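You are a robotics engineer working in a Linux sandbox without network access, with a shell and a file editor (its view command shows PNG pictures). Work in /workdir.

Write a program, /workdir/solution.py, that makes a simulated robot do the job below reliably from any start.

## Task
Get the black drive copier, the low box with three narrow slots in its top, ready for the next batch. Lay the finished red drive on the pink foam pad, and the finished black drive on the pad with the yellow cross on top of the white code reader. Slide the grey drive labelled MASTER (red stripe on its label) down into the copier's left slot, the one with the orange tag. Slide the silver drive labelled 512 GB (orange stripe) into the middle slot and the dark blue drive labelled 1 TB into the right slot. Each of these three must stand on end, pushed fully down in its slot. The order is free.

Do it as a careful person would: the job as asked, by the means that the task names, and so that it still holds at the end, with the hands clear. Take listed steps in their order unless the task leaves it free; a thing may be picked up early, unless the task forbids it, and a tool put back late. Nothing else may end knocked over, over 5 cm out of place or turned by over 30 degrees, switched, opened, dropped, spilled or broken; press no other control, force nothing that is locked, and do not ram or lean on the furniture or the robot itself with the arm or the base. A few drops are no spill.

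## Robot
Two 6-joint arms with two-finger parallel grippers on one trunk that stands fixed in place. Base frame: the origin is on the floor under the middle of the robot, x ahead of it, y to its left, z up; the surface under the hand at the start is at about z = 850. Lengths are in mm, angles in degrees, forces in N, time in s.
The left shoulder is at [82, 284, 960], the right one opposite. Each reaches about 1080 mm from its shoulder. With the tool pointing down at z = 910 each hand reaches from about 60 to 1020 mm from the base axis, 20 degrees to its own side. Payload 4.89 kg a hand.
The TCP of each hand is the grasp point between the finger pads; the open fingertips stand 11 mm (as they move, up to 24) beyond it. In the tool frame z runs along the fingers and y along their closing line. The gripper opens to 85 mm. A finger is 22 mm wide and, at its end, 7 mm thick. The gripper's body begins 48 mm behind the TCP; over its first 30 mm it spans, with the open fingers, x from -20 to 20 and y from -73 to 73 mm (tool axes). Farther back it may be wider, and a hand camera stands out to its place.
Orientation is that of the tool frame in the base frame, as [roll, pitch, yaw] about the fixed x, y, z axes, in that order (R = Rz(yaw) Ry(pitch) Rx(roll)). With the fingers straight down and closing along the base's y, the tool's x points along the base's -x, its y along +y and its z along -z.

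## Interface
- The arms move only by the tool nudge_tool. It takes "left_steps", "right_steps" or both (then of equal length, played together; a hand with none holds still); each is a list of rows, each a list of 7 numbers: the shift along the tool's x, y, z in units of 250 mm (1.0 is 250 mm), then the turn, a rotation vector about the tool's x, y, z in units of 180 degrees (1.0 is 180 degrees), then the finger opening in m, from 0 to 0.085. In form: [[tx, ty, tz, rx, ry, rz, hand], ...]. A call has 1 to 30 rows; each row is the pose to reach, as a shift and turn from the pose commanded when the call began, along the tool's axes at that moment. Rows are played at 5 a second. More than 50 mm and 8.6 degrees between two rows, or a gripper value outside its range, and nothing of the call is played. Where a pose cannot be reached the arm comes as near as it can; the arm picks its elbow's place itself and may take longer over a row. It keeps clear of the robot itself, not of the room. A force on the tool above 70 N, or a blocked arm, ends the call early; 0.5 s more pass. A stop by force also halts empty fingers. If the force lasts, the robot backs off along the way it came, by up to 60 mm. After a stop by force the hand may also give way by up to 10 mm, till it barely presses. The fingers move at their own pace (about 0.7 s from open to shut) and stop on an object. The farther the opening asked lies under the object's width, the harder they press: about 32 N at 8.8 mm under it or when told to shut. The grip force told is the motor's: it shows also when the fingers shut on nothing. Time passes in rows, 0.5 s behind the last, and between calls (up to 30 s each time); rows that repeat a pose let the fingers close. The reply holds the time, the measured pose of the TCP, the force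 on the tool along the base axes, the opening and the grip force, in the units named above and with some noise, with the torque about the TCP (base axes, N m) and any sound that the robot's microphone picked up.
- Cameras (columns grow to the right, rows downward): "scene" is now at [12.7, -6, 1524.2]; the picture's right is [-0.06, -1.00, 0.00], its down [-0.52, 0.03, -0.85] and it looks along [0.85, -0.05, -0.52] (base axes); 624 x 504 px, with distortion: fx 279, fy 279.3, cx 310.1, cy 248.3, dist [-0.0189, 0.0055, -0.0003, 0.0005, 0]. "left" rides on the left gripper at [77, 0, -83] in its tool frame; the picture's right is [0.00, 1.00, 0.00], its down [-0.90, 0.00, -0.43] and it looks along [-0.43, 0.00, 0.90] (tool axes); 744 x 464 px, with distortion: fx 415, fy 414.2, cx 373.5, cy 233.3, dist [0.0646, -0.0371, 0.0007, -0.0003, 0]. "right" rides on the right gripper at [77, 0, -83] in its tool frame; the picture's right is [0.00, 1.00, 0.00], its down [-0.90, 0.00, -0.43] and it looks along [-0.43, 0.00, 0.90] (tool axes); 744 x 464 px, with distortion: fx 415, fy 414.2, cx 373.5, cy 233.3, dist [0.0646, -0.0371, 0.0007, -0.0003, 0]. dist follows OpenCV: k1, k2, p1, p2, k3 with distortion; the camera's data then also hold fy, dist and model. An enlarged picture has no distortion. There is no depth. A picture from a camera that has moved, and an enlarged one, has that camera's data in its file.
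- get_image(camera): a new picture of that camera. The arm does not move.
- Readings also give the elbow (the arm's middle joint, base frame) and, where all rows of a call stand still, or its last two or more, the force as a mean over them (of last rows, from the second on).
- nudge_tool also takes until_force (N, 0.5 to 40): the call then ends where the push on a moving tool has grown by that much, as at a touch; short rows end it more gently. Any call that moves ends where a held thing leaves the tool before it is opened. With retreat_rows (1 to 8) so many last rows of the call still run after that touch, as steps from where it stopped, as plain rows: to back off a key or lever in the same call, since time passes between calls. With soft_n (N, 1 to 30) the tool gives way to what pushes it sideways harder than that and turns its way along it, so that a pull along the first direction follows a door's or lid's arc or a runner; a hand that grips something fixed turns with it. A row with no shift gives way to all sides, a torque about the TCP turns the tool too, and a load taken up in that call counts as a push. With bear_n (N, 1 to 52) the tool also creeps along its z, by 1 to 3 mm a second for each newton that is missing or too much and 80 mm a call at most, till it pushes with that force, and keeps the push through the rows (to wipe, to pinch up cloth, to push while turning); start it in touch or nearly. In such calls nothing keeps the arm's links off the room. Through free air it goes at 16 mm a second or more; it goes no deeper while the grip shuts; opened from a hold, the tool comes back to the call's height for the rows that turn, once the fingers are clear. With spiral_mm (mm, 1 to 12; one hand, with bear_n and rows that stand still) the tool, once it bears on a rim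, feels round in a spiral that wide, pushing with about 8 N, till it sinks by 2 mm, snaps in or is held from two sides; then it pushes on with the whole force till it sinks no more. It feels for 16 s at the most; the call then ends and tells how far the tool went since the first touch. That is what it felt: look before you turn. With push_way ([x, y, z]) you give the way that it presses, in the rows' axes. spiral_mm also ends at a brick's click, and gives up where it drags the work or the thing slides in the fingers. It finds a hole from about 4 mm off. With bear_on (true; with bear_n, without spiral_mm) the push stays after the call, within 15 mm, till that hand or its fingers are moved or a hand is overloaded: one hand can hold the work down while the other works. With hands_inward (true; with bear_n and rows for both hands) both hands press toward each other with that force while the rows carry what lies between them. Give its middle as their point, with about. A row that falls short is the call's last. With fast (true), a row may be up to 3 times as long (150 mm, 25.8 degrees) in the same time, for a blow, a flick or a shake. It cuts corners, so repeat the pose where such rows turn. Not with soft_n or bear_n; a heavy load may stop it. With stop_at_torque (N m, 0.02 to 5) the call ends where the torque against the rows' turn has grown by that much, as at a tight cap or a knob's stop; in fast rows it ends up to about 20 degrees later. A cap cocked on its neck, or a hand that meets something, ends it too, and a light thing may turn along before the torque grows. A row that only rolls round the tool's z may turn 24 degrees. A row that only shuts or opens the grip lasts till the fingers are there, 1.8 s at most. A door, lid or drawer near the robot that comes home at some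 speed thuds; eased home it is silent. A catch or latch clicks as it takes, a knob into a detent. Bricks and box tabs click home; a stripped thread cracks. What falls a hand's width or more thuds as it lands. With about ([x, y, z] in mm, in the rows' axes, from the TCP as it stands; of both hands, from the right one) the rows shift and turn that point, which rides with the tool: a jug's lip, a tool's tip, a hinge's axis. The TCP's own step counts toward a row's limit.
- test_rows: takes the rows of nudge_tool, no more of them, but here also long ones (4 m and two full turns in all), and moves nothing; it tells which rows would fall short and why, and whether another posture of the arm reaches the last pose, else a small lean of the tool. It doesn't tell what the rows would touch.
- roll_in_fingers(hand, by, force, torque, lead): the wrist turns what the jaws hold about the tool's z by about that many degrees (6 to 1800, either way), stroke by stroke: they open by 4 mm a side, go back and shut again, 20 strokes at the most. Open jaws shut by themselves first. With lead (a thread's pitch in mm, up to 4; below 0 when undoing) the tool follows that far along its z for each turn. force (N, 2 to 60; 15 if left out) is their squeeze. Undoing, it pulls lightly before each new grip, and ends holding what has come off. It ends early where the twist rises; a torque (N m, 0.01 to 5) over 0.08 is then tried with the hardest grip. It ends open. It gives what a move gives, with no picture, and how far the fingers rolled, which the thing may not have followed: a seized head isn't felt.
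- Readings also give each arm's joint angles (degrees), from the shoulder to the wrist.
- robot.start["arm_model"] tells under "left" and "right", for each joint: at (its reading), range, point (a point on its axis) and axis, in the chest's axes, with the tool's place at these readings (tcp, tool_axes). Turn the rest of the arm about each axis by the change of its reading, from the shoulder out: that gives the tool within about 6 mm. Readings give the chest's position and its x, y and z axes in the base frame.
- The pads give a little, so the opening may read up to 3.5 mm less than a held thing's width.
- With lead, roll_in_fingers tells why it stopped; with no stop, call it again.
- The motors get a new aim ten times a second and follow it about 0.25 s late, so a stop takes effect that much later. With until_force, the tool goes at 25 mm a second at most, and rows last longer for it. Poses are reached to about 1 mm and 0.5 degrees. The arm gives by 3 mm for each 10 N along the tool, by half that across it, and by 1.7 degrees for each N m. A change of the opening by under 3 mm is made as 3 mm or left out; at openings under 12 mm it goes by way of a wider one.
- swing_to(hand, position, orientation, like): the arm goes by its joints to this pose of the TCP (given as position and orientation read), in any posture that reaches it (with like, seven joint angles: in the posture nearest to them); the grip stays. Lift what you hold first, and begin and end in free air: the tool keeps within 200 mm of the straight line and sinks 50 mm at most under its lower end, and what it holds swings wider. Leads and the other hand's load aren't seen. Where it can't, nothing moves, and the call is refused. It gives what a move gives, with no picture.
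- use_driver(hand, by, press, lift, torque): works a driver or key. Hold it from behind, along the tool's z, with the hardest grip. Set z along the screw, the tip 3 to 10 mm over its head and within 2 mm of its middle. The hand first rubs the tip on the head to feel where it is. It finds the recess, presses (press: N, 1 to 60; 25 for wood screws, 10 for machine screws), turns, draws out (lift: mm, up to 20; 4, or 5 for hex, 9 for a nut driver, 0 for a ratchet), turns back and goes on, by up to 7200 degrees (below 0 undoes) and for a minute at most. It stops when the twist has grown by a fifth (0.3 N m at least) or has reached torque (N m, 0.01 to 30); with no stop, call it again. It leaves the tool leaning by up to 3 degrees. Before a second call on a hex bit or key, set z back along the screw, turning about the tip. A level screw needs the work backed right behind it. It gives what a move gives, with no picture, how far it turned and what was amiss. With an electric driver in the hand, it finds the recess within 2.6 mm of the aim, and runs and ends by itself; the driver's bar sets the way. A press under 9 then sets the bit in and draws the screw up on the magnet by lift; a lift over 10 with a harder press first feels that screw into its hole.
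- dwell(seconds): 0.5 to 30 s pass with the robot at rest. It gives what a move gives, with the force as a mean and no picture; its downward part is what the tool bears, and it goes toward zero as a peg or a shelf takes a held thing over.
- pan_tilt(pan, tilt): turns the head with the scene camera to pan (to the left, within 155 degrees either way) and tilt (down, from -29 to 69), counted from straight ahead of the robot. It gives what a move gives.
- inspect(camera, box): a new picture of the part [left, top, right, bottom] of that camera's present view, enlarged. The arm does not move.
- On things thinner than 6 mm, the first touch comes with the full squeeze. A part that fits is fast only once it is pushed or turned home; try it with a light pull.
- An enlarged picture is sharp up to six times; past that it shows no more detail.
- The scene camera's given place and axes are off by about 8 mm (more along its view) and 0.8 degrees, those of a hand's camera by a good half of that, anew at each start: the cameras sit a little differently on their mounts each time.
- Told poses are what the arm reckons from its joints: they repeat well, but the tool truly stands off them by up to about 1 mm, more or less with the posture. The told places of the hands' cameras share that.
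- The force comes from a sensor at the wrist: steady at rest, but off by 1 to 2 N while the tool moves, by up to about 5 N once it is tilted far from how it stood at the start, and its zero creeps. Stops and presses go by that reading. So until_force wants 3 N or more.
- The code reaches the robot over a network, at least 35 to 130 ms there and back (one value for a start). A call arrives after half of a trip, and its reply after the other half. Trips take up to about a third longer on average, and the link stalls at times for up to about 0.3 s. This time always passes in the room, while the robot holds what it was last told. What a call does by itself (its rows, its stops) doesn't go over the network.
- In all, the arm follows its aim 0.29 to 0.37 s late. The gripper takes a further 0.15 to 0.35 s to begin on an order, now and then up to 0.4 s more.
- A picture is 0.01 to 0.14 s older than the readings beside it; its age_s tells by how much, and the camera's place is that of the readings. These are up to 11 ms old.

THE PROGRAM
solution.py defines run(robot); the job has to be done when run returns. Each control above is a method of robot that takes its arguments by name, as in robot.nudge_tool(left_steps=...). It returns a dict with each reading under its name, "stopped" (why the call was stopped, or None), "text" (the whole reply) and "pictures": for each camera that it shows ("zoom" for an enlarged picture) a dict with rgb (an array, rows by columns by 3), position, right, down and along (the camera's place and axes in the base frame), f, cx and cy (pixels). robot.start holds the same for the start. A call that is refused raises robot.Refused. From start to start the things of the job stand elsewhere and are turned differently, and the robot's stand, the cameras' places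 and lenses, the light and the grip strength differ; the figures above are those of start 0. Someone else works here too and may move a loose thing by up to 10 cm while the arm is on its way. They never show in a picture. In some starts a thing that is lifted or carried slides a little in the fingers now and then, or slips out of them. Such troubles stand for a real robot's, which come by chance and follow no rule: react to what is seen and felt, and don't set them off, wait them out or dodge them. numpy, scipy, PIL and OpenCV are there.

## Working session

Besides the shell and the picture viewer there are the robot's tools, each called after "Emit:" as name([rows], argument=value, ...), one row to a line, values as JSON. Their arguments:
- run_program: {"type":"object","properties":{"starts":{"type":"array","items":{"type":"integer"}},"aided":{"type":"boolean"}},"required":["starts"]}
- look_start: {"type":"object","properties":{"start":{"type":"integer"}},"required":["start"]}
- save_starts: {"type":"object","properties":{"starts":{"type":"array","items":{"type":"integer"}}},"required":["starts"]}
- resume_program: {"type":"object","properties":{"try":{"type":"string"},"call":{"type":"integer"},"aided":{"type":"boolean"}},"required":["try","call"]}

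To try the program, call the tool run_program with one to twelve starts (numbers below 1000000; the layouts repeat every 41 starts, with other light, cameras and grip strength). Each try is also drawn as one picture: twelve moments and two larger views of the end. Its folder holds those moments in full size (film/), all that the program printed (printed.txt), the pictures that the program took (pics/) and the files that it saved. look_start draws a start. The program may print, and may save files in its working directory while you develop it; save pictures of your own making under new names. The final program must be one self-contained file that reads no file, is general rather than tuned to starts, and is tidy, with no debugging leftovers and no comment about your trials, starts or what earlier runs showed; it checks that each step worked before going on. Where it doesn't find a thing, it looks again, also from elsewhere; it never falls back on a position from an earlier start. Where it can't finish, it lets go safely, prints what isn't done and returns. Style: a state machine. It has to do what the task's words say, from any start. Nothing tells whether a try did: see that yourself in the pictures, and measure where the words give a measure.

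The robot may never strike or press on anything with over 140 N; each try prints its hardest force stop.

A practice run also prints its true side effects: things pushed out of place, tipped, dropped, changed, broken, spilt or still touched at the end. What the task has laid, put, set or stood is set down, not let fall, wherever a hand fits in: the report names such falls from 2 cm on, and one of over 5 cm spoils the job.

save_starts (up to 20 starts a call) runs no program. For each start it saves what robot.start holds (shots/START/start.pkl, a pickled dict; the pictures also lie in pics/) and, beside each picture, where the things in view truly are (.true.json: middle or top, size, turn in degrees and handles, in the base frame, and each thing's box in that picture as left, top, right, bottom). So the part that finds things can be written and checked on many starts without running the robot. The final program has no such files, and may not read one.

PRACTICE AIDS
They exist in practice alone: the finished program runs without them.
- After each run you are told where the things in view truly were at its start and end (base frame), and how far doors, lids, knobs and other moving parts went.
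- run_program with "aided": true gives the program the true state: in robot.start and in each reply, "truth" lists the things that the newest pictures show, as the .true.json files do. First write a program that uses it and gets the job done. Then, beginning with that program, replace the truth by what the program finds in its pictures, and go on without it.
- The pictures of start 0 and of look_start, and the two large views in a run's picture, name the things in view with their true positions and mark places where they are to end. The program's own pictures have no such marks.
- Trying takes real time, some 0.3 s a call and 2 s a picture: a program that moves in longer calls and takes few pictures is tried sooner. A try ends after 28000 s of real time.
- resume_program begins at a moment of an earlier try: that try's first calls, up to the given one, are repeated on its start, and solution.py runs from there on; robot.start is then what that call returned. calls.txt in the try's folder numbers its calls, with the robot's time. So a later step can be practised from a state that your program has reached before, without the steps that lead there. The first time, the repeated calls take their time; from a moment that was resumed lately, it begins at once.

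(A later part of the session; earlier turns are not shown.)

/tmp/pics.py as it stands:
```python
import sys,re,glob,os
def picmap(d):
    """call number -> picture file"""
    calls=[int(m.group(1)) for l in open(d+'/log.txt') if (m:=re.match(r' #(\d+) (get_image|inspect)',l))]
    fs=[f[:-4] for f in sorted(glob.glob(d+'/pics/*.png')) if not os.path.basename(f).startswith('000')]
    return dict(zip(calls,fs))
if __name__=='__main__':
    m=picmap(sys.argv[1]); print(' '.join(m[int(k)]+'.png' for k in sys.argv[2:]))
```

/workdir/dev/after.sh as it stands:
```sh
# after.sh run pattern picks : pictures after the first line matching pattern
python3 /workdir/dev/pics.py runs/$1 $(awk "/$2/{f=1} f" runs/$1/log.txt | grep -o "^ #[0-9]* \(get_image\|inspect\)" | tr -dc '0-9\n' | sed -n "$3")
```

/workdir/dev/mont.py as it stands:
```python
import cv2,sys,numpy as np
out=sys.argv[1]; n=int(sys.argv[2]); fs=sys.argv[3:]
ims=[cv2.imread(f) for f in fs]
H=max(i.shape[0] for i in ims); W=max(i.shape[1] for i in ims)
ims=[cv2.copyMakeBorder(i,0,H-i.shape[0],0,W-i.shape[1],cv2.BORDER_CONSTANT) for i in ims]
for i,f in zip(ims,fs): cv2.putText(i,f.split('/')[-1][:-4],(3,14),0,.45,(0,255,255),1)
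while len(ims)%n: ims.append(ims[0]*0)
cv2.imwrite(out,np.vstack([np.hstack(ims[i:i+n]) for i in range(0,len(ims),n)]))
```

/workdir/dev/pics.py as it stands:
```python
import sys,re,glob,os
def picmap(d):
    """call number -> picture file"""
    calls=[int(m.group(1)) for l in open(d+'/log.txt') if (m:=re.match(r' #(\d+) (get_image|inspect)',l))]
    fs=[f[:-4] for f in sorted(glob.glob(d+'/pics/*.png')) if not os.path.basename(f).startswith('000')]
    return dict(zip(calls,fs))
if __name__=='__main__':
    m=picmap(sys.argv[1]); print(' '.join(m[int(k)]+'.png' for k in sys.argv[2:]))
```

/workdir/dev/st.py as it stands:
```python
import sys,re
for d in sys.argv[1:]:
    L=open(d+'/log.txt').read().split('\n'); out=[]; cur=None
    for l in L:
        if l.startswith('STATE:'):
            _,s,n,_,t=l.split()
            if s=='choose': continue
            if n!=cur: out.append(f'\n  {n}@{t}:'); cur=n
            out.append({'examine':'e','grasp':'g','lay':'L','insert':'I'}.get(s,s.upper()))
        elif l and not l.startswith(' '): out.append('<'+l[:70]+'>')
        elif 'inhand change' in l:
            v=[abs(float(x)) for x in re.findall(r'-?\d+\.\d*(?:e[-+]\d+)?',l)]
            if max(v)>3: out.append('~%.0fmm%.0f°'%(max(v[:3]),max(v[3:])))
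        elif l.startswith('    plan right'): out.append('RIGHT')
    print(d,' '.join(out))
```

Emit:
run_program(starts=[1025,1036,1039,1046,1051,1038], aided=true)

```text
start 1025: the program ran to its end; ended at 775 s after 381 calls; force stops 0; side effects: none; picture: runs/021_start1025/film.png
truly, at the start (base frame, mm): solid-state drive middle [863.0, 73.0, 935.0], turned -90.0 degrees; antistatic foam pad middle [668.0, -30.0, 863.0]; solid-state drive middle [863.0, -37.0, 935.0], turned -90.0 degrees; code reader pad top [685.0, -341.0, 912.0], turned -90.0 degrees; solid-state drive middle [611.0, 315.0, 855.0], turned 135.0 degrees; solid-state drive middle [669.0, 195.0, 855.0], turned -1.0 degrees; solid-state drive middle [627.0, 83.0, 855.0], turned 151.0 degrees; code reader scan button middle [609.0, -372.0, 886.0], slid to -0.0 (shut 0.0, open 2.0); pen middle [692.0, -136.0, 855.0], turned -4.0 degrees; drive copier power switch middle [764.0, -72.0, 885.0], turned to 7.0 degrees (shut -7.0, open 7.0); solvent dispenser middle [780.0, 314.0, 894.0], turned -90.0 degrees; drive copier mode dial middle [760.0, 107.0, 891.0], turned to -60.0 degrees (shut -60.0, open 60.0); cleanroom wiper middle [677.0, 459.0, 853.0], its own corners [[621.0, 510.0, 851.0], [619.0, 505.0, 851.0], [624.0, 503.0, 852.0], [631.0, 507.0, 854.0]], 30% lying open; test bench cards drawer middle [472.0, -159.0, 667.0], slid to 0.0 (shut 0.0, open 380.0)
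truly, at the end (base frame, mm): solid-state drive middle [531.0, -42.0, 900.0], turned 179.0 degrees; antistatic foam pad middle [666.0, -27.0, 863.0]; solid-state drive middle [684.0, -339.0, 917.0], turned 88.0 degrees; code reader pad top [685.0, -341.0, 912.0], turned -90.0 degrees; solid-state drive middle [864.0, 182.0, 940.0], turned 179.0 degrees; drive copier source slot top [864.0, 183.0, 890.0], turned -90.0 degrees; solid-state drive middle [864.0, 73.0, 940.0], turned -45.0 degrees; drive copier middle slot top [863.0, 73.0, 890.0], turned -90.0 degrees; solid-state drive middle [863.0, -36.0, 940.0], turned -1.0 degrees; code reader scan button middle [609.0, -372.0, 886.0], slid to -0.0 (shut 0.0, open 2.0)
truly, parts that move: code reader scan button slides from 0 (shut) to 2 (open) mm: -0 at the start, -0 to -0 on the way, -0 at the end; drive copier power switch turns from -7 (shut) to 7 (open) degrees: 7 at the start, 7 to 7 on the way, 7 at the end; drive copier mode dial turns from -60 (shut) to 60 (open) degrees: -60 at the start, -60 to -60 on the way, -60 at the end; test bench cards drawer slides from 0 (shut) to 380 (open) mm: 0 at the start, 0 to 0 on the way, 0 at the end; drive copier start button slides from 0 (shut) to 2 (open) mm: -0 at the start, -0 to -0 on the way, -0 at the end; drive copier stop button slides from 0 (shut) to 2 (open) mm: -0 at the start, -0 to -0 on the way, -0 at the end; desiccator nitrogen valve turns from 0 (shut) to 90 (open) degrees: -0 at the start, -0 to -0 on the way, -0 at the end; desiccator power switch turns from -7 (shut) to 7 (open) degrees: 7 at the start, 7 to 7 on the way, 7 at the end
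FAULT red 15 of 22
LAY (red): the drive left the fingers
FAULT black 13 of 24
LAY (black): the drive left the fingers
GRASP (black): the fingers did not get the drive
FAULT silver 14 of 19
INSERT (silver): the drive left the fingers
FAULT blue 18 of 21
INSERT (blue): the drive left the fingers
FAULT master 11 of 25
INSERT (master): the drive left the fingers
Not in place: red

start 1036: the program ran to its end; ended at 934 s after 438 calls; force stops 1, the hardest at 70 N; side effects: none; picture: runs/021_start1036/film.png
truly, at the start (base frame, mm): solid-state drive middle [855.0, 44.0, 935.0], turned -96.0 degrees; antistatic foam pad middle [651.0, -40.0, 863.0]; solid-state drive middle [844.0, -65.0, 935.0], turned -96.0 degrees; code reader pad top [638.0, -350.0, 912.0], turned -96.0 degrees; solid-state drive middle [644.0, 330.0, 855.0], turned -164.0 degrees; solid-state drive middle [641.0, 200.0, 855.0], turned -59.0 degrees; solid-state drive middle [611.0, 65.0, 855.0], turned -173.0 degrees; code reader scan button middle [559.0, -374.0, 886.0], slid to -0.0 (shut 0.0, open 2.0); pen middle [664.0, -147.0, 855.0], turned -10.0 degrees; drive copier power switch middle [743.0, -90.0, 885.0], turned to 7.0 degrees (shut -7.0, open 7.0); drive copier stop button middle [752.0, -18.0, 896.0], slid to -0.0 (shut 0.0, open 2.0); solvent dispenser middle [796.0, 292.0, 894.0], turned -96.0 degrees; drive copier start button middle [757.0, 23.0, 896.0], slid to -0.0 (shut 0.0, open 2.0); drive copier mode dial middle [755.0, 88.0, 891.0], turned to -60.0 degrees (shut -60.0, open 60.0); cleanroom wiper middle [707.0, 446.0, 853.0], its own corners [[656.0, 503.0, 851.0], [654.0, 497.0, 851.0], [658.0, 495.0, 852.0], [665.0, 498.0, 854.0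]], 30% lying open
truly, at the end (base frame, mm): solid-state drive middle [650.0, -39.0, 880.0], turned -4.0 degrees; antistatic foam pad middle [650.0, -40.0, 863.0]; solid-state drive middle [640.0, -350.0, 917.0], turned 175.0 degrees; code reader pad top [638.0, -350.0, 912.0], turned -96.0 degrees; solid-state drive middle [866.0, 154.0, 940.0], turned -6.0 degrees; drive copier source slot top [867.0, 154.0, 890.0], turned -96.0 degrees; solid-state drive middle [855.0, 44.0, 940.0], turned 174.0 degrees; drive copier middle slot top [855.0, 44.0, 890.0], turned -96.0 degrees; solid-state drive middle [844.0, -65.0, 940.0], turned -34.0 degrees; code reader scan button middle [559.0, -374.0, 886.0], slid to -0.0 (shut 0.0, open 2.0)
truly, parts that move: code reader scan button slides from 0 (shut) to 2 (open) mm: -0 at the start, -0 to -0 on the way, -0 at the end; drive copier power switch turns from -7 (shut) to 7 (open) degrees: 7 at the start, 7 to 7 on the way, 7 at the end; drive copier stop button slides from 0 (shut) to 2 (open) mm: -0 at the start, -0 to -0 on the way, -0 at the end; drive copier start button slides from 0 (shut) to 2 (open) mm: -0 at the start, -0 to -0 on the way, -0 at the end; drive copier mode dial turns from -60 (shut) to 60 (open) degrees: -60 at the start, -60 to -59.5 on the way, -59.5 at the end; desiccator nitrogen valve turns from 0 (shut) to 90 (open) degrees: -0 at the start, -0 to -0 on the way, -0 at the end; desiccator power switch turns from -7 (shut) to 7 (open) degrees: 7 at the start, 7 to 7 on the way, 7 at the end; test bench cards drawer slides from 0 (shut) to 380 (open) mm: 0 at the start, 0 to 0 on the way, 0 at the end
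FAULT red 10 of 22
LAY (red): the drive left the fingers
LAY (red): the drive left the fingers
FAULT black 13 of 23
LAY (black): the drive left the fingers
DRAG (black): stopped in row 10 (left hand): the force on the tool passed its limit at 70 N (the readings are from after the stop); the commanded pose is now the measured one
GRASP (black): the fingers did not get the drive
FAULT silver 15 of 21
INSERT (silver): the drive left the fingers
FAULT blue 5 of 21
INSERT (blue): the drive left the fingers
GRASP (master): the drive left the fingers
FAULT master 12 of 19
INSERT (master): the drive left the fingers
All five drives are in place.

start 1039: the program ran to its end; ended at 803 s after 378 calls; force stops 0; side effects: none; picture: runs/021_start1039/film.png
truly, at the start (base frame, mm): solid-state drive middle [783.0, 213.0, 935.0], turned -84.0 degrees; antistatic foam pad middle [601.0, 87.0, 863.0]; solid-state drive middle [795.0, 104.0, 935.0], turned -84.0 degrees; code reader pad top [655.0, -219.0, 912.0], turned -84.0 degrees; solid-state drive middle [571.0, 465.0, 855.0], turned 14.0 degrees; solid-state drive middle [576.0, 311.0, 855.0], turned 5.0 degrees; solid-state drive middle [575.0, 191.0, 855.0], turned -112.0 degrees; solvent dispenser middle [672.0, 442.0, 894.0], turned -84.0 degrees; pen middle [637.0, -14.0, 855.0], turned 2.0 degrees; cleanroom wiper middle [553.0, 575.0, 853.0], its own corners [[491.0, 619.0, 851.0], [490.0, 613.0, 851.0], [495.0, 612.0, 852.0], [502.0, 617.0, 854.0]], 30% lying open; code reader scan button middle [583.0, -259.0, 886.0], slid to -0.0 (shut 0.0, open 2.0); drive copier mode dial middle [676.0, 235.0, 891.0], turned to -60.0 degrees (shut -60.0, open 60.0); drive copier power switch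 middle [702.0, 58.0, 885.0], turned to 7.0 degrees (shut -7.0, open 7.0); desiccator nitrogen valve middle [733.0, 501.0, 900.0], turned to -0.0 degrees (shut 0.0, open 90.0); desiccator door middle [750.0, 635.0, 1114.0], turned to 0.0 degrees (shut 0.0, open 105.0); drive copier stop button middle [696.0, 130.0, 896.0], slid to -0.0 (shut 0.0, open 2.0)
truly, at the end (base frame, mm): solid-state drive middle [601.0, 87.0, 880.0], turned 8.0 degrees; antistatic foam pad middle [601.0, 87.0, 863.0]; solid-state drive middle [656.0, -218.0, 917.0], turned -84.0 degrees; code reader pad top [655.0, -219.0, 912.0], turned -84.0 degrees; solid-state drive middle [772.0, 322.0, 940.0], turned 115.0 degrees; drive copier source slot top [771.0, 322.0, 890.0], turned -84.0 degrees; solid-state drive middle [783.0, 213.0, 940.0], turned -174.0 degrees; drive copier middle slot top [783.0, 213.0, 890.0], turned -84.0 degrees; solid-state drive middle [795.0, 104.0, 940.0], turned 2.0 degrees; cleanroom wiper middle [553.0, 575.0, 853.0], its own corners [[491.0, 619.0, 851.0], [490.0, 613.0, 851.0], [495.0, 612.0, 852.0], [502.0, 617.0, 854.0]], 30% lying open; desiccator door middle [750.0, 635.0, 1114.0], turned to 0.0 degrees (shut 0.0, open 105.0); code reader scan button middle [583.0, -259.0, 886.0], slid to -0.0 (shut 0.0, open 2.0); solvent dispenser middle [672.0, 442.0, 894.0], turned -84.0 degrees; memory card middle [505.0, 685.0, 852.0], turned -74.0 degrees; flash drive middle [561.0, 681.0, 855.0], turned -92.0 degrees
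truly, parts that move: code reader scan button slides from 0 (shut) to 2 (open) mm: -0 at the start, -0 to -0 on the way, -0 at the end; drive copier mode dial turns from -60 (shut) to 60 (open) degrees: -60 at the start, -60 to -60 on the way, -60 at the end; drive copier power switch turns from -7 (shut) to 7 (open) degrees: 7 at the start, 7 to 7 on the way, 7 at the end; desiccator nitrogen valve turns from 0 (shut) to 90 (open) degrees: -0 at the start, -0 to -0 on the way, -0 at the end; desiccator door turns from 0 (shut) to 105 (open) degrees: 0 at the start, 0 to 0 on the way, 0 at the end; drive copier stop button slides from 0 (shut) to 2 (open) mm: -0 at the start, -0 to -0 on the way, -0 at the end; drive copier start button slides from 0 (shut) to 2 (open) mm: -0 at the start, -0 to -0 on the way, -0 at the end; desiccator power switch turns from -7 (shut) to 7 (open) degrees: 7 at the start, 7 to 7 on the way, 7 at the end
FAULT red 13 of 20
LAY (red): the drive left the fingers
FAULT black 9 of 22
LAY (black): the drive left the fingers
FAULT silver 13 of 19
INSERT (silver): the drive left the fingers
LAY (silver): the drive left the fingers
FAULT blue 6 of 20
INSERT (blue): the drive left the fingers
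FAULT master 17 of 20
INSERT (master): the drive left the fingers
INSERT (master): the drive left the fingers
All five drives are in place.

start 1046: the program ran to its end; ended at 704 s after 351 calls; force stops 0; side effects: none; picture: runs/021_start1046/film.png
truly, at the start (base frame, mm): solid-state drive middle [834.0, -17.0, 935.0], turned -95.0 degrees; antistatic foam pad middle [630.0, -104.0, 863.0]; solid-state drive middle [824.0, -127.0, 935.0], turned -95.0 degrees; code reader pad top [621.0, -414.0, 912.0], turned -95.0 degrees; solid-state drive middle [638.0, 212.0, 855.0], turned -5.0 degrees; solid-state drive middle [651.0, 120.0, 855.0], turned -6.0 degrees; solid-state drive middle [654.0, 4.0, 855.0], turned -40.0 degrees; solvent dispenser middle [772.0, 229.0, 894.0], turned -95.0 degrees; drive copier mode dial middle [734.0, 25.0, 891.0], turned to -60.0 degrees (shut -60.0, open 60.0); cleanroom wiper middle [682.0, 383.0, 853.0], its own corners [[630.0, 439.0, 851.0], [628.0, 434.0, 851.0], [632.0, 431.0, 852.0], [640.0, 435.0, 854.0]], 30% lying open; drive copier start button middle [736.0, -40.0, 896.0], slid to -0.0 (shut 0.0, open 2.0); pen middle [645.0, -211.0, 855.0], turned -9.0 degrees; drive copier power switch middle [723.0, -153.0, 885.0], turned to 7.0 degrees (shut -7.0, open 7.0); code reader scan button middle [543.0, -439.0, 886.0], slid to -0.0 (shut 0.0, open 2.0); desiccator nitrogen valve middle [843.0, 274.0, 900.0], turned to -0.0 degrees (shut 0.0, open 90.0); drive copier stop button middle [732.0, -81.0, 896.0], slid to -0.0 (shut 0.0, open 2.0)
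truly, at the end (base frame, mm): solid-state drive middle [630.0, -103.0, 880.0], turned -3.0 degrees; antistatic foam pad middle [630.0, -104.0, 863.0]; solid-state drive middle [623.0, -414.0, 917.0], turned -98.0 degrees; code reader pad top [621.0, -414.0, 912.0], turned -95.0 degrees; solid-state drive middle [845.0, 91.0, 940.0], turned -93.0 degrees; drive copier source slot top [844.0, 92.0, 890.0], turned -95.0 degrees; solid-state drive middle [834.0, -17.0, 940.0], turned -12.0 degrees; drive copier middle slot top [834.0, -17.0, 890.0], turned -95.0 degrees; solid-state drive middle [822.0, -127.0, 940.0], turned 175.0 degrees; code reader scan button middle [543.0, -439.0, 886.0], slid to -0.0 (shut 0.0, open 2.0); memory card middle [657.0, 501.0, 852.0], turned -85.0 degrees
truly, parts that move: drive copier mode dial turns from -60 (shut) to 60 (open) degrees: -60 at the start, -60 to -59.8 on the way, -59.9 at the end; drive copier start button slides from 0 (shut) to 2 (open) mm: -0 at the start, -0 to -0 on the way, -0 at the end; drive copier power switch turns from -7 (shut) to 7 (open) degrees: 7 at the start, 7 to 7 on the way, 7 at the end; code reader scan button slides from 0 (shut) to 2 (open) mm: -0 at the start, -0 to -0 on the way, -0 at the end; desiccator nitrogen valve turns from 0 (shut) to 90 (open) degrees: -0 at the start, -0 to -0 on the way, -0 at the end; drive copier stop button slides from 0 (shut) to 2 (open) mm: -0 at the start, -0 to -0 on the way, -0 at the end; desiccator power switch turns from -7 (shut) to 7 (open) degrees: 7 at the start, 7 to 7 on the way, 7 at the end; test bench cards drawer slides from 0 (shut) to 380 (open) mm: 0 at the start, 0 to 0 on the way, 0 at the end
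FAULT red 11 of 22
LAY (red): the drive left the fingers
LAY (red): the drive left the fingers
FAULT black 16 of 18
LAY (black): the drive left the fingers
FAULT silver 16 of 18
INSERT (silver): the drive left the fingers
LAY (blue): the drive left the fingers
FAULT blue 14 of 21
INSERT (blue): the drive left the fingers
DRAG (blue): the fingertips missed the drive
FAULT master 9 of 19
INSERT (master): the drive left the fingers
All five drives are in place.

start 1051: the program ran to its end; ended at 845 s after 395 calls; force stops 0; side effects: none; picture: runs/021_start1051/film.png
truly, at the start (base frame, mm): solid-state drive middle [780.0, -26.0, 935.0], turned -97.0 degrees; antistatic foam pad middle [574.0, -106.0, 863.0]; solid-state drive middle [766.0, -135.0, 935.0], turned -97.0 degrees; code reader pad top [556.0, -417.0, 912.0], turned -97.0 degrees; solid-state drive middle [617.0, 247.0, 855.0], turned -80.0 degrees; solid-state drive middle [601.0, 117.0, 855.0], turned -8.0 degrees; solid-state drive middle [537.0, 19.0, 855.0], turned 94.0 degrees; pen middle [586.0, -214.0, 855.0], turned -11.0 degrees; drive copier power switch middle [665.0, -158.0, 885.0], turned to 7.0 degrees (shut -7.0, open 7.0); drive copier stop button middle [676.0, -86.0, 896.0], slid to -0.0 (shut 0.0, open 2.0); code reader scan button middle [477.0, -439.0, 886.0], slid to -0.0 (shut 0.0, open 2.0); drive copier start button middle [681.0, -45.0, 896.0], slid to -0.0 (shut 0.0, open 2.0); drive copier mode dial middle [681.0, 20.0, 891.0], turned to -60.0 degrees (shut -60.0, open 60.0); solvent dispenser middle [725.0, 223.0, 894.0], turned -97.0 degrees
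truly, at the end (base frame, mm): solid-state drive middle [574.0, -108.0, 880.0], turned -3.0 degrees; antistatic foam pad middle [573.0, -109.0, 863.0]; solid-state drive middle [557.0, -415.0, 917.0], turned -97.0 degrees; code reader pad top [556.0, -417.0, 912.0], turned -97.0 degrees; solid-state drive middle [792.0, 83.0, 940.0], turned 52.0 degrees; drive copier source slot top [793.0, 83.0, 890.0], turned -97.0 degrees; solid-state drive middle [780.0, -27.0, 940.0], turned 173.0 degrees; drive copier middle slot top [780.0, -26.0, 890.0], turned -97.0 degrees; solid-state drive middle [767.0, -135.0, 940.0], turned -134.0 degrees; code reader scan button middle [477.0, -439.0, 886.0], slid to -0.0 (shut 0.0, open 2.0); memory card middle [617.0, 498.0, 852.0], turned -87.0 degrees; cleanroom wiper middle [639.0, 379.0, 853.0], its own corners [[589.0, 436.0, 851.0], [586.0, 431.0, 851.0], [591.0, 428.0, 852.0], [598.0, 432.0, 854.0]], 30% lying open; flash module middle [624.0, 598.0, 851.0], turned -92.0 degrees
truly, parts that move: drive copier power switch turns from -7 (shut) to 7 (open) degrees: 7 at the start, 7 to 7 on the way, 7 at the end; drive copier stop button slides from 0 (shut) to 2 (open) mm: -0 at the start, -0 to -0 on the way, -0 at the end; code reader scan button slides from 0 (shut) to 2 (open) mm: -0 at the start, -0 to -0 on the way, -0 at the end; drive copier start button slides from 0 (shut) to 2 (open) mm: -0 at the start, -0 to -0 on the way, -0 at the end; drive copier mode dial turns from -60 (shut) to 60 (open) degrees: -60 at the start, -60 to -59.7 on the way, -59.7 at the end; desiccator nitrogen valve turns from 0 (shut) to 90 (open) degrees: -0 at the start, -0 to -0 on the way, -0 at the end; desiccator power switch turns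 from -7 (shut) to 7 (open) degrees: 7 at the start, 7 to 7 on the way, 7 at the end; test bench cards drawer slides from 0 (shut) to 380 (open) mm: 0 at the start, 0 to 0 on the way, 0 at the end
FAULT red 11 of 16
LAY (red): the drive left the fingers
LAY (red): the drive left the fingers
GRASP (red): the drive left the fingers
FAULT black 16 of 18
LAY (black): the drive left the fingers
FAULT silver 10 of 19
INSERT (silver): the drive left the fingers
FAULT blue 16 of 21
INSERT (blue): the drive left the fingers
LAY (master): the drive left the fingers
FAULT master 11 of 20
INSERT (master): the drive left the fingers
LAY (master): the drive left the fingers
All five drives are in place.

start 1038: the program ran to its end; ended at 1027 s after 432 calls; force stops 0; side effects: none; picture: runs/021_start1038/film.png
truly, at the start (base frame, mm): solid-state drive middle [813.0, -1.0, 935.0], turned -94.0 degrees; antistatic foam pad middle [612.0, -93.0, 863.0]; solid-state drive middle [806.0, -111.0, 935.0], turned -94.0 degrees; code reader pad top [611.0, -403.0, 912.0], turned -94.0 degrees; solid-state drive middle [575.0, 247.0, 855.0], turned -163.0 degrees; solid-state drive middle [652.0, 113.0, 855.0], turned -15.0 degrees; solid-state drive middle [550.0, 10.0, 855.0], turned 82.0 degrees; code reader scan button middle [533.0, -430.0, 886.0], slid to -0.0 (shut 0.0, open 2.0); solvent dispenser middle [745.0, 244.0, 894.0], turned -94.0 degrees; cleanroom wiper middle [651.0, 396.0, 853.0], its own corners [[598.0, 450.0, 851.0], [595.0, 444.0, 851.0], [600.0, 442.0, 852.0], [607.0, 446.0, 854.0]], 30% lying open; pen middle [630.0, -199.0, 855.0], turned -8.0 degrees; drive copier mode dial middle [712.0, 39.0, 891.0], turned to -60.0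 degrees (shut -60.0, open 60.0); desiccator door middle [855.0, 421.0, 1114.0], turned to 0.0 degrees (shut 0.0, open 105.0); desiccator nitrogen valve middle [815.0, 291.0, 900.0], turned to -0.0 degrees (shut 0.0, open 90.0); drive copier power switch middle [706.0, -140.0, 885.0], turned to 7.0 degrees (shut -7.0, open 7.0); memory card middle [622.0, 513.0, 852.0], turned -84.0 degrees
truly, at the end (base frame, mm): solid-state drive middle [611.0, -92.0, 880.0], turned 178.0 degrees; antistatic foam pad middle [612.0, -93.0, 863.0]; solid-state drive middle [613.0, -401.0, 917.0], turned -95.0 degrees; code reader pad top [611.0, -403.0, 912.0], turned -94.0 degrees; solid-state drive middle [821.0, 109.0, 940.0], turned -89.0 degrees; drive copier source slot top [821.0, 109.0, 890.0], turned -94.0 degrees; solid-state drive middle [813.0, -1.0, 940.0], turned -4.0 degrees; drive copier middle slot top [813.0, -1.0, 890.0], turned -94.0 degrees; solid-state drive middle [806.0, -111.0, 940.0], turned 79.0 degrees; code reader scan button middle [533.0, -430.0, 886.0], slid to -0.0 (shut 0.0, open 2.0); memory card middle [622.0, 513.0, 852.0], turned -84.0 degrees; cleanroom wiper middle [648.0, 399.0, 853.0], its own corners [[593.0, 451.0, 851.0], [591.0, 445.0, 851.0], [595.0, 443.0, 852.0], [602.0, 447.0, 854.0]], 30% lying open
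truly, parts that move: code reader scan button slides from 0 (shut) to 2 (open) mm: -0 at the start, -0 to -0 on the way, -0 at the end; drive copier mode dial turns from -60 (shut) to 60 (open) degrees: -60 at the start, -60 to -60 on the way, -60 at the end; desiccator door turns from 0 (shut) to 105 (open) degrees: 0 at the start, 0 to 0 on the way, 0 at the end; desiccator nitrogen valve turns from 0 (shut) to 90 (open) degrees: -0 at the start, -0 to -0 on the way, -0 at the end; drive copier power switch turns from -7 (shut) to 7 (open) degrees: 7 at the start, 7 to 7 on the way, 7 at the end; drive copier stop button slides from 0 (shut) to 2 (open) mm: -0 at the start, -0 to -0 on the way, -0 at the end; drive copier start button slides from 0 (shut) to 2 (open) mm: -0 at the start, -0 to -0 on the way, -0 at the end; test bench cards drawer slides from 0 (shut) to 380 (open) mm: 0 at the start, 0 to 0 on the way, 0 at the end
FAULT red 9 of 22
LAY (red): the drive left the fingers
FAULT black 8 of 18
LAY (black): the drive left the fingers
GRASP (black): the drive left the fingers
LAY (black): the drive left the fingers
FAULT silver 11 of 19
INSERT (silver): the drive left the fingers
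FAULT blue 5 of 21
INSERT (blue): the drive left the fingers
LAY (master): the drive left the fingers
FAULT master 13 of 20
INSERT (master): the drive left the fingers
All five drives are in place.
```

```bash
cd /workdir && python3 dev/st.py runs/021_start1025 runs/021_start1036 | sed 's/<[A-Z]* ([a-z]*): the drive left the fingers>/<slip>/g' | cut -c1-420 | grep -v "^  [sm]"; awk '/FAULT red/{f=1} f' runs/021_start1025/log.txt | grep -v "label .* None\|find other None\|inhand\|label [sbm]\|choose" | sed -n '8,60p' | cut -c1-150
```

```text
runs/021_start1025 
  None@0: SURVEY 
  red@30.6: e g L <FAULT red 15 of 22> <slip> RECOVER SEARCH e DRAG e g L e g e g e g e g e g e g e g e g e g e g e g 
  black@323.7: e g e g L <FAULT black 13 of 24> <slip> RECOVER SEARCH e g <GRASP (black): the fingers did not get the drive> RECOVER e g L e g L 
  blue@556.9: e g L e g I <FAULT blue 18 of 21> <slip> RECOVER SEARCH e g L e g I PRESS 
runs/021_start1036 
  None@0: SURVEY 
  red@30.9: e g L <FAULT red 10 of 22> <slip> RECOVER SEARCH e SEARCH e SEARCH e g L e g L <slip> RECOVER SEARCH e g L 
  black@304.6: e g L <FAULT black 13 of 23> <slip> RECOVER SEARCH e DRAG e DRAG e DRAG e DRAG <DRAG (black): stopped in row 10 (left hand): the force on the tool pas> RECOVER e DRAG e DRAG e DRAG e g <GRASP (black): the fingers did not get the drive> RECOVER e g L ~3mm4° e g L 
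  blue@632.7: e g L e g I <FAULT blue 5 of 21> <slip> RECOVER SEARCH e g L e g I PRESS 
STATE: search red t 54.8
 #32 t58.4 l n15 [379.2, 461.5, 1201.1] [179.9, 0.0, -180.0] F[0.5, -0.1, -0.7] g84.9/0.1  
 #33 inspect {'camera': 'scene', 'box': [195, 166, 354, 294]}
    back [689.5  68.2 863.6] yaw 84.9 tilt 8.2 sup 0.97 err [-2.5  0.2  1.6] tyaw 85.0 ttilt 172
 #34 inspect {'camera': 'scene', 'box': [237, 200, 341, 284]}
    back [687.3  68.1 865.4] yaw 84.5 tilt 8.3 sup 1.00 err [-4.7  0.1  3.4] tyaw 85.0 ttilt 172
STATE: examine red t 58.4
 #35 t74.6 l n16 [711.7, 68.1, 964.8] [179.8, -0.2, -180.0] F[0.0, 0.3, -0.5] g84.9/0.0  
 #36 get_image {'camera': 'left'}
    back [691.2  68.8 863.4] yaw 84.8 tilt 8.5 sup 0.92 err [-0.8  0.8  1.4] tyaw 85.0 ttilt 172
STATE: drag red t 74.6
 #37 t76.8 l n3 [692.3, 68.3, 911.8] [-179.7, 0.1, -179.9] F[0.5, 0.0, -0.1] g0.0/28.3  
 #38 t79.3 l n12 [692.7, 68.7, 892.4] [-179.7, 0.1, -179.9] F[-0.1, 0.1, 0.8] g0.0/27.8 {'until_force': 5} stopped in row 10 (left hand): touch
 #39 t81.8 l n9 [664.4, 68.9, 892.8] [-179.6, 0.3, -179.9] F[2.3, -0.3, 7.5] g0.0/30.9  
 #40 t83.0 l n3 [662.5, 69.3, 918.6] [-179.7, 0.1, -179.9] F[-0.1, 0.0, 0.1] g0.0/28.0  
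STATE: examine red t 83.0
 #41 t84.4 l n4 [711.1, 68.0, 952.7] [179.8, -15.2, -180.0] F[0.0, -0.1, 0.2] g84.9/0.0  
 #42 get_image {'camera': 'left'}
    back [664.   68.5 865.8] yaw 85.2 tilt 1.1 sup 1.00 err [0.  0.5 1.8] tyaw 85.0 ttilt 180
    plan [ -20.    -0.   -14.7   -0.  -135.    -0. ] 81 copier [-330. -120.  -30.] yaw 180.0 tilt 90.0 cpu 0.5
STATE: grasp red t 84.4
 #43 t89.8 l n21 [662.1, 49.9, 916.8] [-179.6, 43.8, -94.8] F[-0.1, 2.7, -0.1] g80.7/0.1  
 #44 t90.9 l n2 [663.1, 48.8, 908.0] [179.5, 44.3, -94.8] F[-0.6, 2.9, 0.6] g80.7/0.1  
 #45 t92.9 l n7 [662.1, 48.3, 881.3] [179.6, 43.8, -95.2] F[-1.1, 3.0, 1.2] g80.7/0.2 {'until_force': 6} 
 #46 t94.3 l n1 [662.1, 48.1, 881.6] [179.6, 43.8, -95.2] F[-1.1, 3.3, 1.7] g69.9/41.0  
 #47 t95.8 l n4 [661.8, 48.6, 897.7] [179.6, 43.8, -95.2] F[-0.9, 2.9, -0.4] g69.9/40.7  
 #48 get_image {'camera': 'left'}
STATE: lay red t 95.8
 #49 t99.7 l n16 [612.9, -37.6, 969.0] [-179.7, 8.5, -129.0] F[0.5, 0.6, -1.5] g69.9/41.0  
 #50 t103.5 l n15 [546.6, -42.4, 939.2] [-179.7, -45.0, 179.0] F[-1.1, 0.1, 2.0] g69.9/41.1  
 #51 get_image {'camera': 'left'}
 #52 t106.0 l n11 [546.7, -42.5, 921.0] [-179.9, -45.1, 179.2] F[-1.7, 0.0, 3.2] g69.9/40.7 {'until_force': 5} stopped in row 9 (left hand): touch
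 #53 t107.2 l n1 [546.8, -42.5, 921.0] [-179.9, -45.1, 179.2] F[-1.3, -0.1, 2.3] g80.0/0.0  
 #54 t108.6 l n4 [578.4, -42.8, 953.0] [-179.9, -45.1, 179.2] F[-1.7, 0.5, 1.8] g80.0/0.0  
 #55 get_image {'camera': 'left'}
 #56 t111.8 l n12 [503.8, -41.7, 999.1] [-180.0, 29.8, 179.4] F[0.8, 1.1, -1.1] g85.1/0.0  
 #57 get_image {'camera': 'left'}
    label red [530.4 -42.5 899.9] yaw 18.4 tilt 90.2 like 0.95 sup 1.00 err [-0.6 -0.5 -0.1] tyaw 179.0 ttilt 90
STATE: examine red t 111.8
 #58 t113.2 l n2 [501.1, -43.0, 997.4] [180.0, 30.2, 179.3] F[0.7, 0.9, -0.2] g85.1/0.1  
 #59 get_image {'camera': 'left'}
    label red [530.3 -42.3 900. ] yaw 31.4 tilt 90.1 like 0.95 sup 1.00 err [-0.7 -0.3 -0. ] tyaw 179.0 ttilt 90
    plan [  0.    0.   15.1 -54.1  -0.  171.7] 81 foam [ 0.   0.  17.2] yaw 0.0 tilt 0.0 cpu 0.8
STATE: grasp red t 113.2
 #60 t118.7 l n20 [509.0, -41.6, 982.8] [179.9, -16.1, 81.6] F[0.4, 1.2, -0.5] g81.2/0.1  
 #61 t123.1 l n19 [515.0, -42.5, 935.5] [-179.8, -54.9, -0.8] F[0.7, 0.3, -0.1] g81.2/0.0  
 #62 get_image {'camera': 'left'}
STATE: examine red t 123.1
 #63 t128.7 l n20 [508.3, -42.4, 983.5] [-179.8, -13.5, 86.8] F[-0.2, 0.9, -0.3] g85.1/0.0  
 #64 t133.1 l n19 [501.9, -41.2, 998.7] [-179.9, 30.1, 179.2] F[1.2, 0.8, -0.5] g85.1/0.1  
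 #65 get_image {'camera': 'left'}
    label red [530.3 -42.3 899.8] yaw 29.0 tilt 90.2 like 0.95 sup 1.00 err [-0.7 -0.3 -0.2] tyaw 179.0 ttilt 90
    plan [-10.    0.   15.1 -54.1  -0.  171.7] 81 foam [ 0.   0.  17.2] yaw 0.0 tilt 0.0 cpu 1.0
```

```bash
cd /workdir && grep -B14 -A8 "passed its limit at 70" runs/021_start1036/log.txt | grep -v "None\|label [sm]" | cut -c1-170 | head -24;  grep -B9 "fingertips missed" runs/021_start1046/log.txt | cut -c1-170
```

```text
    label black [ 672.5 -207.4  856.7] yaw 0.6 tilt 2.7 like 0.94 sup 1.00 err [-0.5  0.6  0.7] tyaw 1.0 ttilt 3
STATE: drag black t 388.0
 #133 t392.7 l n16 [672.5, -207.0, 905.4] [-180.0, -0.2, 90.1] F[-0.2, 0.3, 0.4] g0.0/19.9  
 #134 t395.3 l n12 [672.4, -207.2, 885.1] [-180.0, 0.3, 90.1] F[0.2, -0.1, 0.5] g0.0/20.3 {'until_force': 5} stopped in row 10 (left hand): touch
 #135 t398.0 l n10 [644.1, -203.6, 884.2] [179.7, 0.3, 90.1] F[2.5, 0.1, 4.5] g0.0/20.6  
 #136 t399.3 l n3 [642.8, -203.8, 910.9] [-180.0, 0.3, 90.1] F[-0.3, -0.2, -0.2] g0.0/20.4  
STATE: choose black t 399.3
STATE: examine black t 399.3
 #137 t403.5 l n17 [640.6, -204.7, 959.3] [179.9, 15.2, 179.9] F[0.1, -0.4, -0.2] g85.2/0.0  
 #138 get_image {'camera': 'left'}
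    label black [ 671.6 -204.7  855.9] yaw 3.4 tilt 2.5 like 0.94 sup 1.00 err [-0.4  0.3 -0.1] tyaw 3.0 ttilt 3
STATE: drag black t 403.5
 #139 t408.1 l n16 [671.5, -205.0, 903.9] [-179.8, 0.1, 90.1] F[0.0, 0.3, -0.3] g0.0/21.9  
 #140 t410.7 l n12 [671.0, -204.3, 885.0] [180.0, 0.0, 90.0] F[0.2, 0.3, 0.8] g0.0/21.4 {'until_force': 5} stopped in row 10 (left hand): touch
 #141 t413.1 l n10 [650.5, -202.2, 883.8] [179.7, 0.2, 89.9] F[0.7, 0.2, 3.4] g10.0/0.1  stopped in row 10 (left hand): the force on the tool passed its limit at 70 N (th
DRAG (black): stopped in row 10 (left hand): the force on the tool passed its limit at 70 N (the readings are from after the stop); the commanded pose is now the measured
STATE: recover black t 413.1
 #142 t414.7 l n4 [650.2, -202.0, 928.3] [179.7, 0.2, 89.9] F[0.8, 0.1, -0.7] g0.0/20.5  
STATE: choose black t 414.7
STATE: examine black t 414.7
 #143 t418.6 l n16 [669.1, -204.2, 958.6] [-179.9, 14.8, -179.9] F[0.4, -0.5, -0.1] g85.2/0.2  
 #144 get_image {'camera': 'left'}
    label black [ 675.3 -202.8  854.9] yaw 7.2 tilt 0.1 like 0.94 sup 1.00 err [ 0.3  0.2 -0.1] tyaw 7.0 ttilt 0
STATE: drag black t 418.6
    label blue [744.7  46.1 852.3] yaw -49.6 tilt 65.7 like 0.84 sup 0.86 err [ 30.7  -6.9 -31.7] tyaw -98.0 ttilt 68
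STATE: choose blue t 462.6
STATE: examine blue t 462.6
 #223 t481.7 l n16 [705.8, 57.4, 981.9] [179.7, 18.7, 172.2] F[-1.6, 0.2, 0.3] g85.2/0.0  
 #224 get_image {'camera': 'left'}
    label blue [713.   53.  883.9] yaw -97.3 tilt 68.1 like 0.96 sup 1.00 err [-1.   0.  -0.1] tyaw -98.0 ttilt 68
STATE: drag blue t 481.7
 #225 t484.0 l n5 [708.6, 53.0, 929.4] [-179.8, 0.0, 179.9] F[-0.1, -0.3, 0.2] g0.0/18.1  
 #226 t487.2 l n12 [709.1, 53.7, 897.6] [-179.8, 0.0, 179.9] F[-0.6, -0.3, 0.5] g0.0/18.0 {'until_force': 5} 
DRAG (blue): the fingertips missed the drive
```

```bash
cd /workdir && awk '/FAULT black/{f=1} f' runs/021_start1036/log.txt | grep "label black \[\|    back \[\|STATE: drag\|plan\|get_image\|did not" | head -32 | cut -c1-130 | paste -sd' ' | sed 's/ #/\n#/g' | sed "s/get_image {'camera': 'left'}//; s/  */ /g" | cut -c1-230; python3 dev/mont.py view/m.png 2 $(python3 dev/pics.py runs/021_start1036 138 144) $(python3 dev/pics.py runs/021_start1046 224) $(sh dev/after.sh 021_start1036 "FAULT red" '3p')
```

```text
 label black [ 688.3 -213.1 854.7] yaw -2.8 tilt 3.9 like 0.94 sup 1.00 err [ 2.3 -0.1 -2.3] tyaw -3.0 ttilt 3 label black [ 681.8 -211.1 868.3] yaw 96.9 tilt 95.1 like 0.91 sup 0.88 err [-4.2 1.9 11.3] tyaw -3.0 ttilt 3 label bla
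#120 label black [ 686.2 -212.5 856.5] yaw -2.9 tilt 2.9 like 0.94 sup 1.00 err [ 0.2 0.5 -0.5] tyaw -3.0 ttilt 3 STATE: drag black t 356.6 
#126 label black [ 673.6 -209.1 856.8] yaw -1.9 tilt 3.0 like 0.94 sup 1.00 err [-0.4 0.9 0.8] tyaw -2.0 ttilt 3 STATE: drag black t 372.3 
#132 label black [ 672.5 -207.4 856.7] yaw 0.6 tilt 2.7 like 0.94 sup 1.00 err [-0.5 0.6 0.7] tyaw 1.0 ttilt 3 STATE: drag black t 388.0 
#138 label black [ 671.6 -204.7 855.9] yaw 3.4 tilt 2.5 like 0.94 sup 1.00 err [-0.4 0.3 -0.1] tyaw 3.0 ttilt 3 STATE: drag black t 403.5 
#144 label black [ 675.3 -202.8 854.9] yaw 7.2 tilt 0.1 like 0.94 sup 1.00 err [ 0.3 0.2 -0.1] tyaw 7.0 ttilt 0 STATE: drag black t 418.6 
#150 
```

View /workdir/view/m.png

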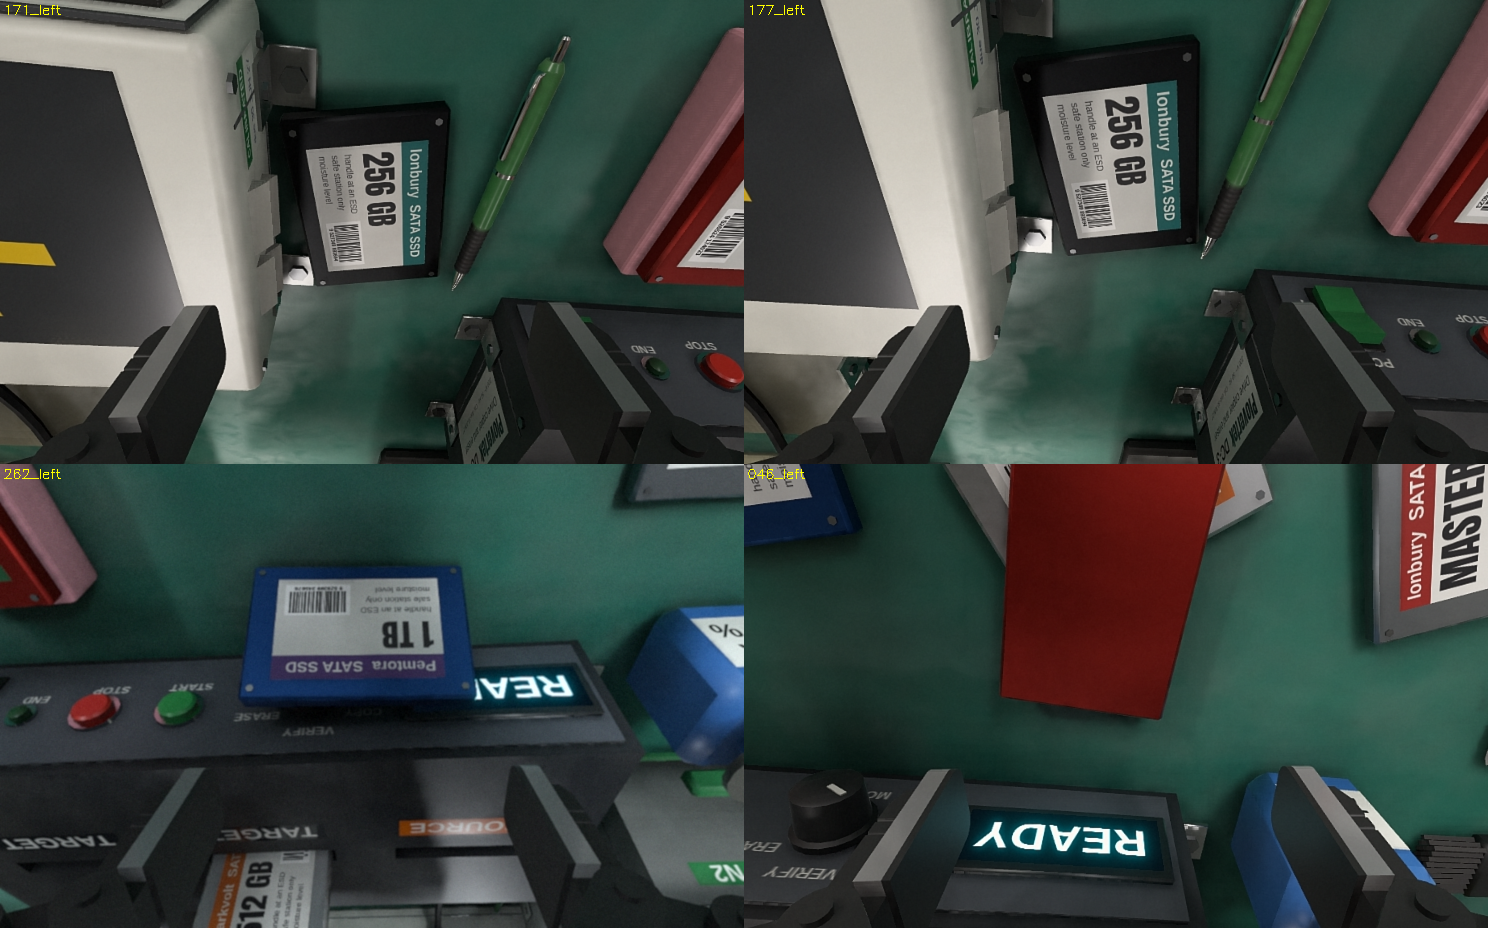

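```bash
cd /workdir && awk '/FAULT red/{f=1} f' runs/021_start1036/log.txt | grep "label red \[\|    back \|STATE: [se]\|plan\|get_image\|inspect\|did not" | head -44 | cut -c1-130 | paste -sd' ' | sed 's/ #/\n#/g' | sed "s/get_image {'camera': 'left'}//; s/{'camera[^}]*}//; s/  */ /g" | cut -c1-330
```

```text
STATE: search red t 54.2 
#33 inspect label red [882.7 80. 978.9] yaw -105.7 tilt 12.9 like 0.53 sup 0.74 err [ 38.7 145. 43.9] tyaw -96.0 ttilt 0 label red [898.5 18.5 970.4] yaw -126.5 tilt 47.3 like 0.52 sup 0.74 err [54.5 83.5 35.4] tyaw -96.0 ttilt 0 label red [956.8 29.9 927.6] yaw -115.7 tilt 23.4 like 0.51 sup 0.71 err [112.8 94.9 -7.4] tyaw -96.
#34 inspect back [694.7 200.5 846.1] yaw -11.1 tilt 1.7 sup 0.86 err [ 18.7 6.5 -17.9] tyaw 170.0 ttilt 180 STATE: examine red t 57.9 
#36 back None back None back None back None back None back None back None back None STATE: search red t 74.8 
#38 inspect back [679.7 195.4 860.4] yaw -9.9 tilt 0.3 sup 0.89 err [ 3.7 1.4 -3.6] tyaw 170.0 ttilt 180 
#39 inspect back [694.4 200.4 846.5] yaw -11.1 tilt 1.7 sup 0.86 err [ 18.4 6.4 -17.5] tyaw 170.0 ttilt 180 STATE: examine red t 86.7 
#41 back None back None back None back None back None back None back None back None STATE: search red t 101.4 
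#43 inspect label red [921.2 30.9 949.5] yaw -98.6 tilt 17.4 like 0.51 sup 0.76 err [77.2 95.9 14.5] tyaw -96.0 ttilt 0 label red [921.3 30.7 959.6] yaw -82.5 tilt 85.4 like 0.52 sup 0.69 err [77.3 95.7 24.6] tyaw -96.0 ttilt 0 back None back None back None back None 
#44 inspect back None
```

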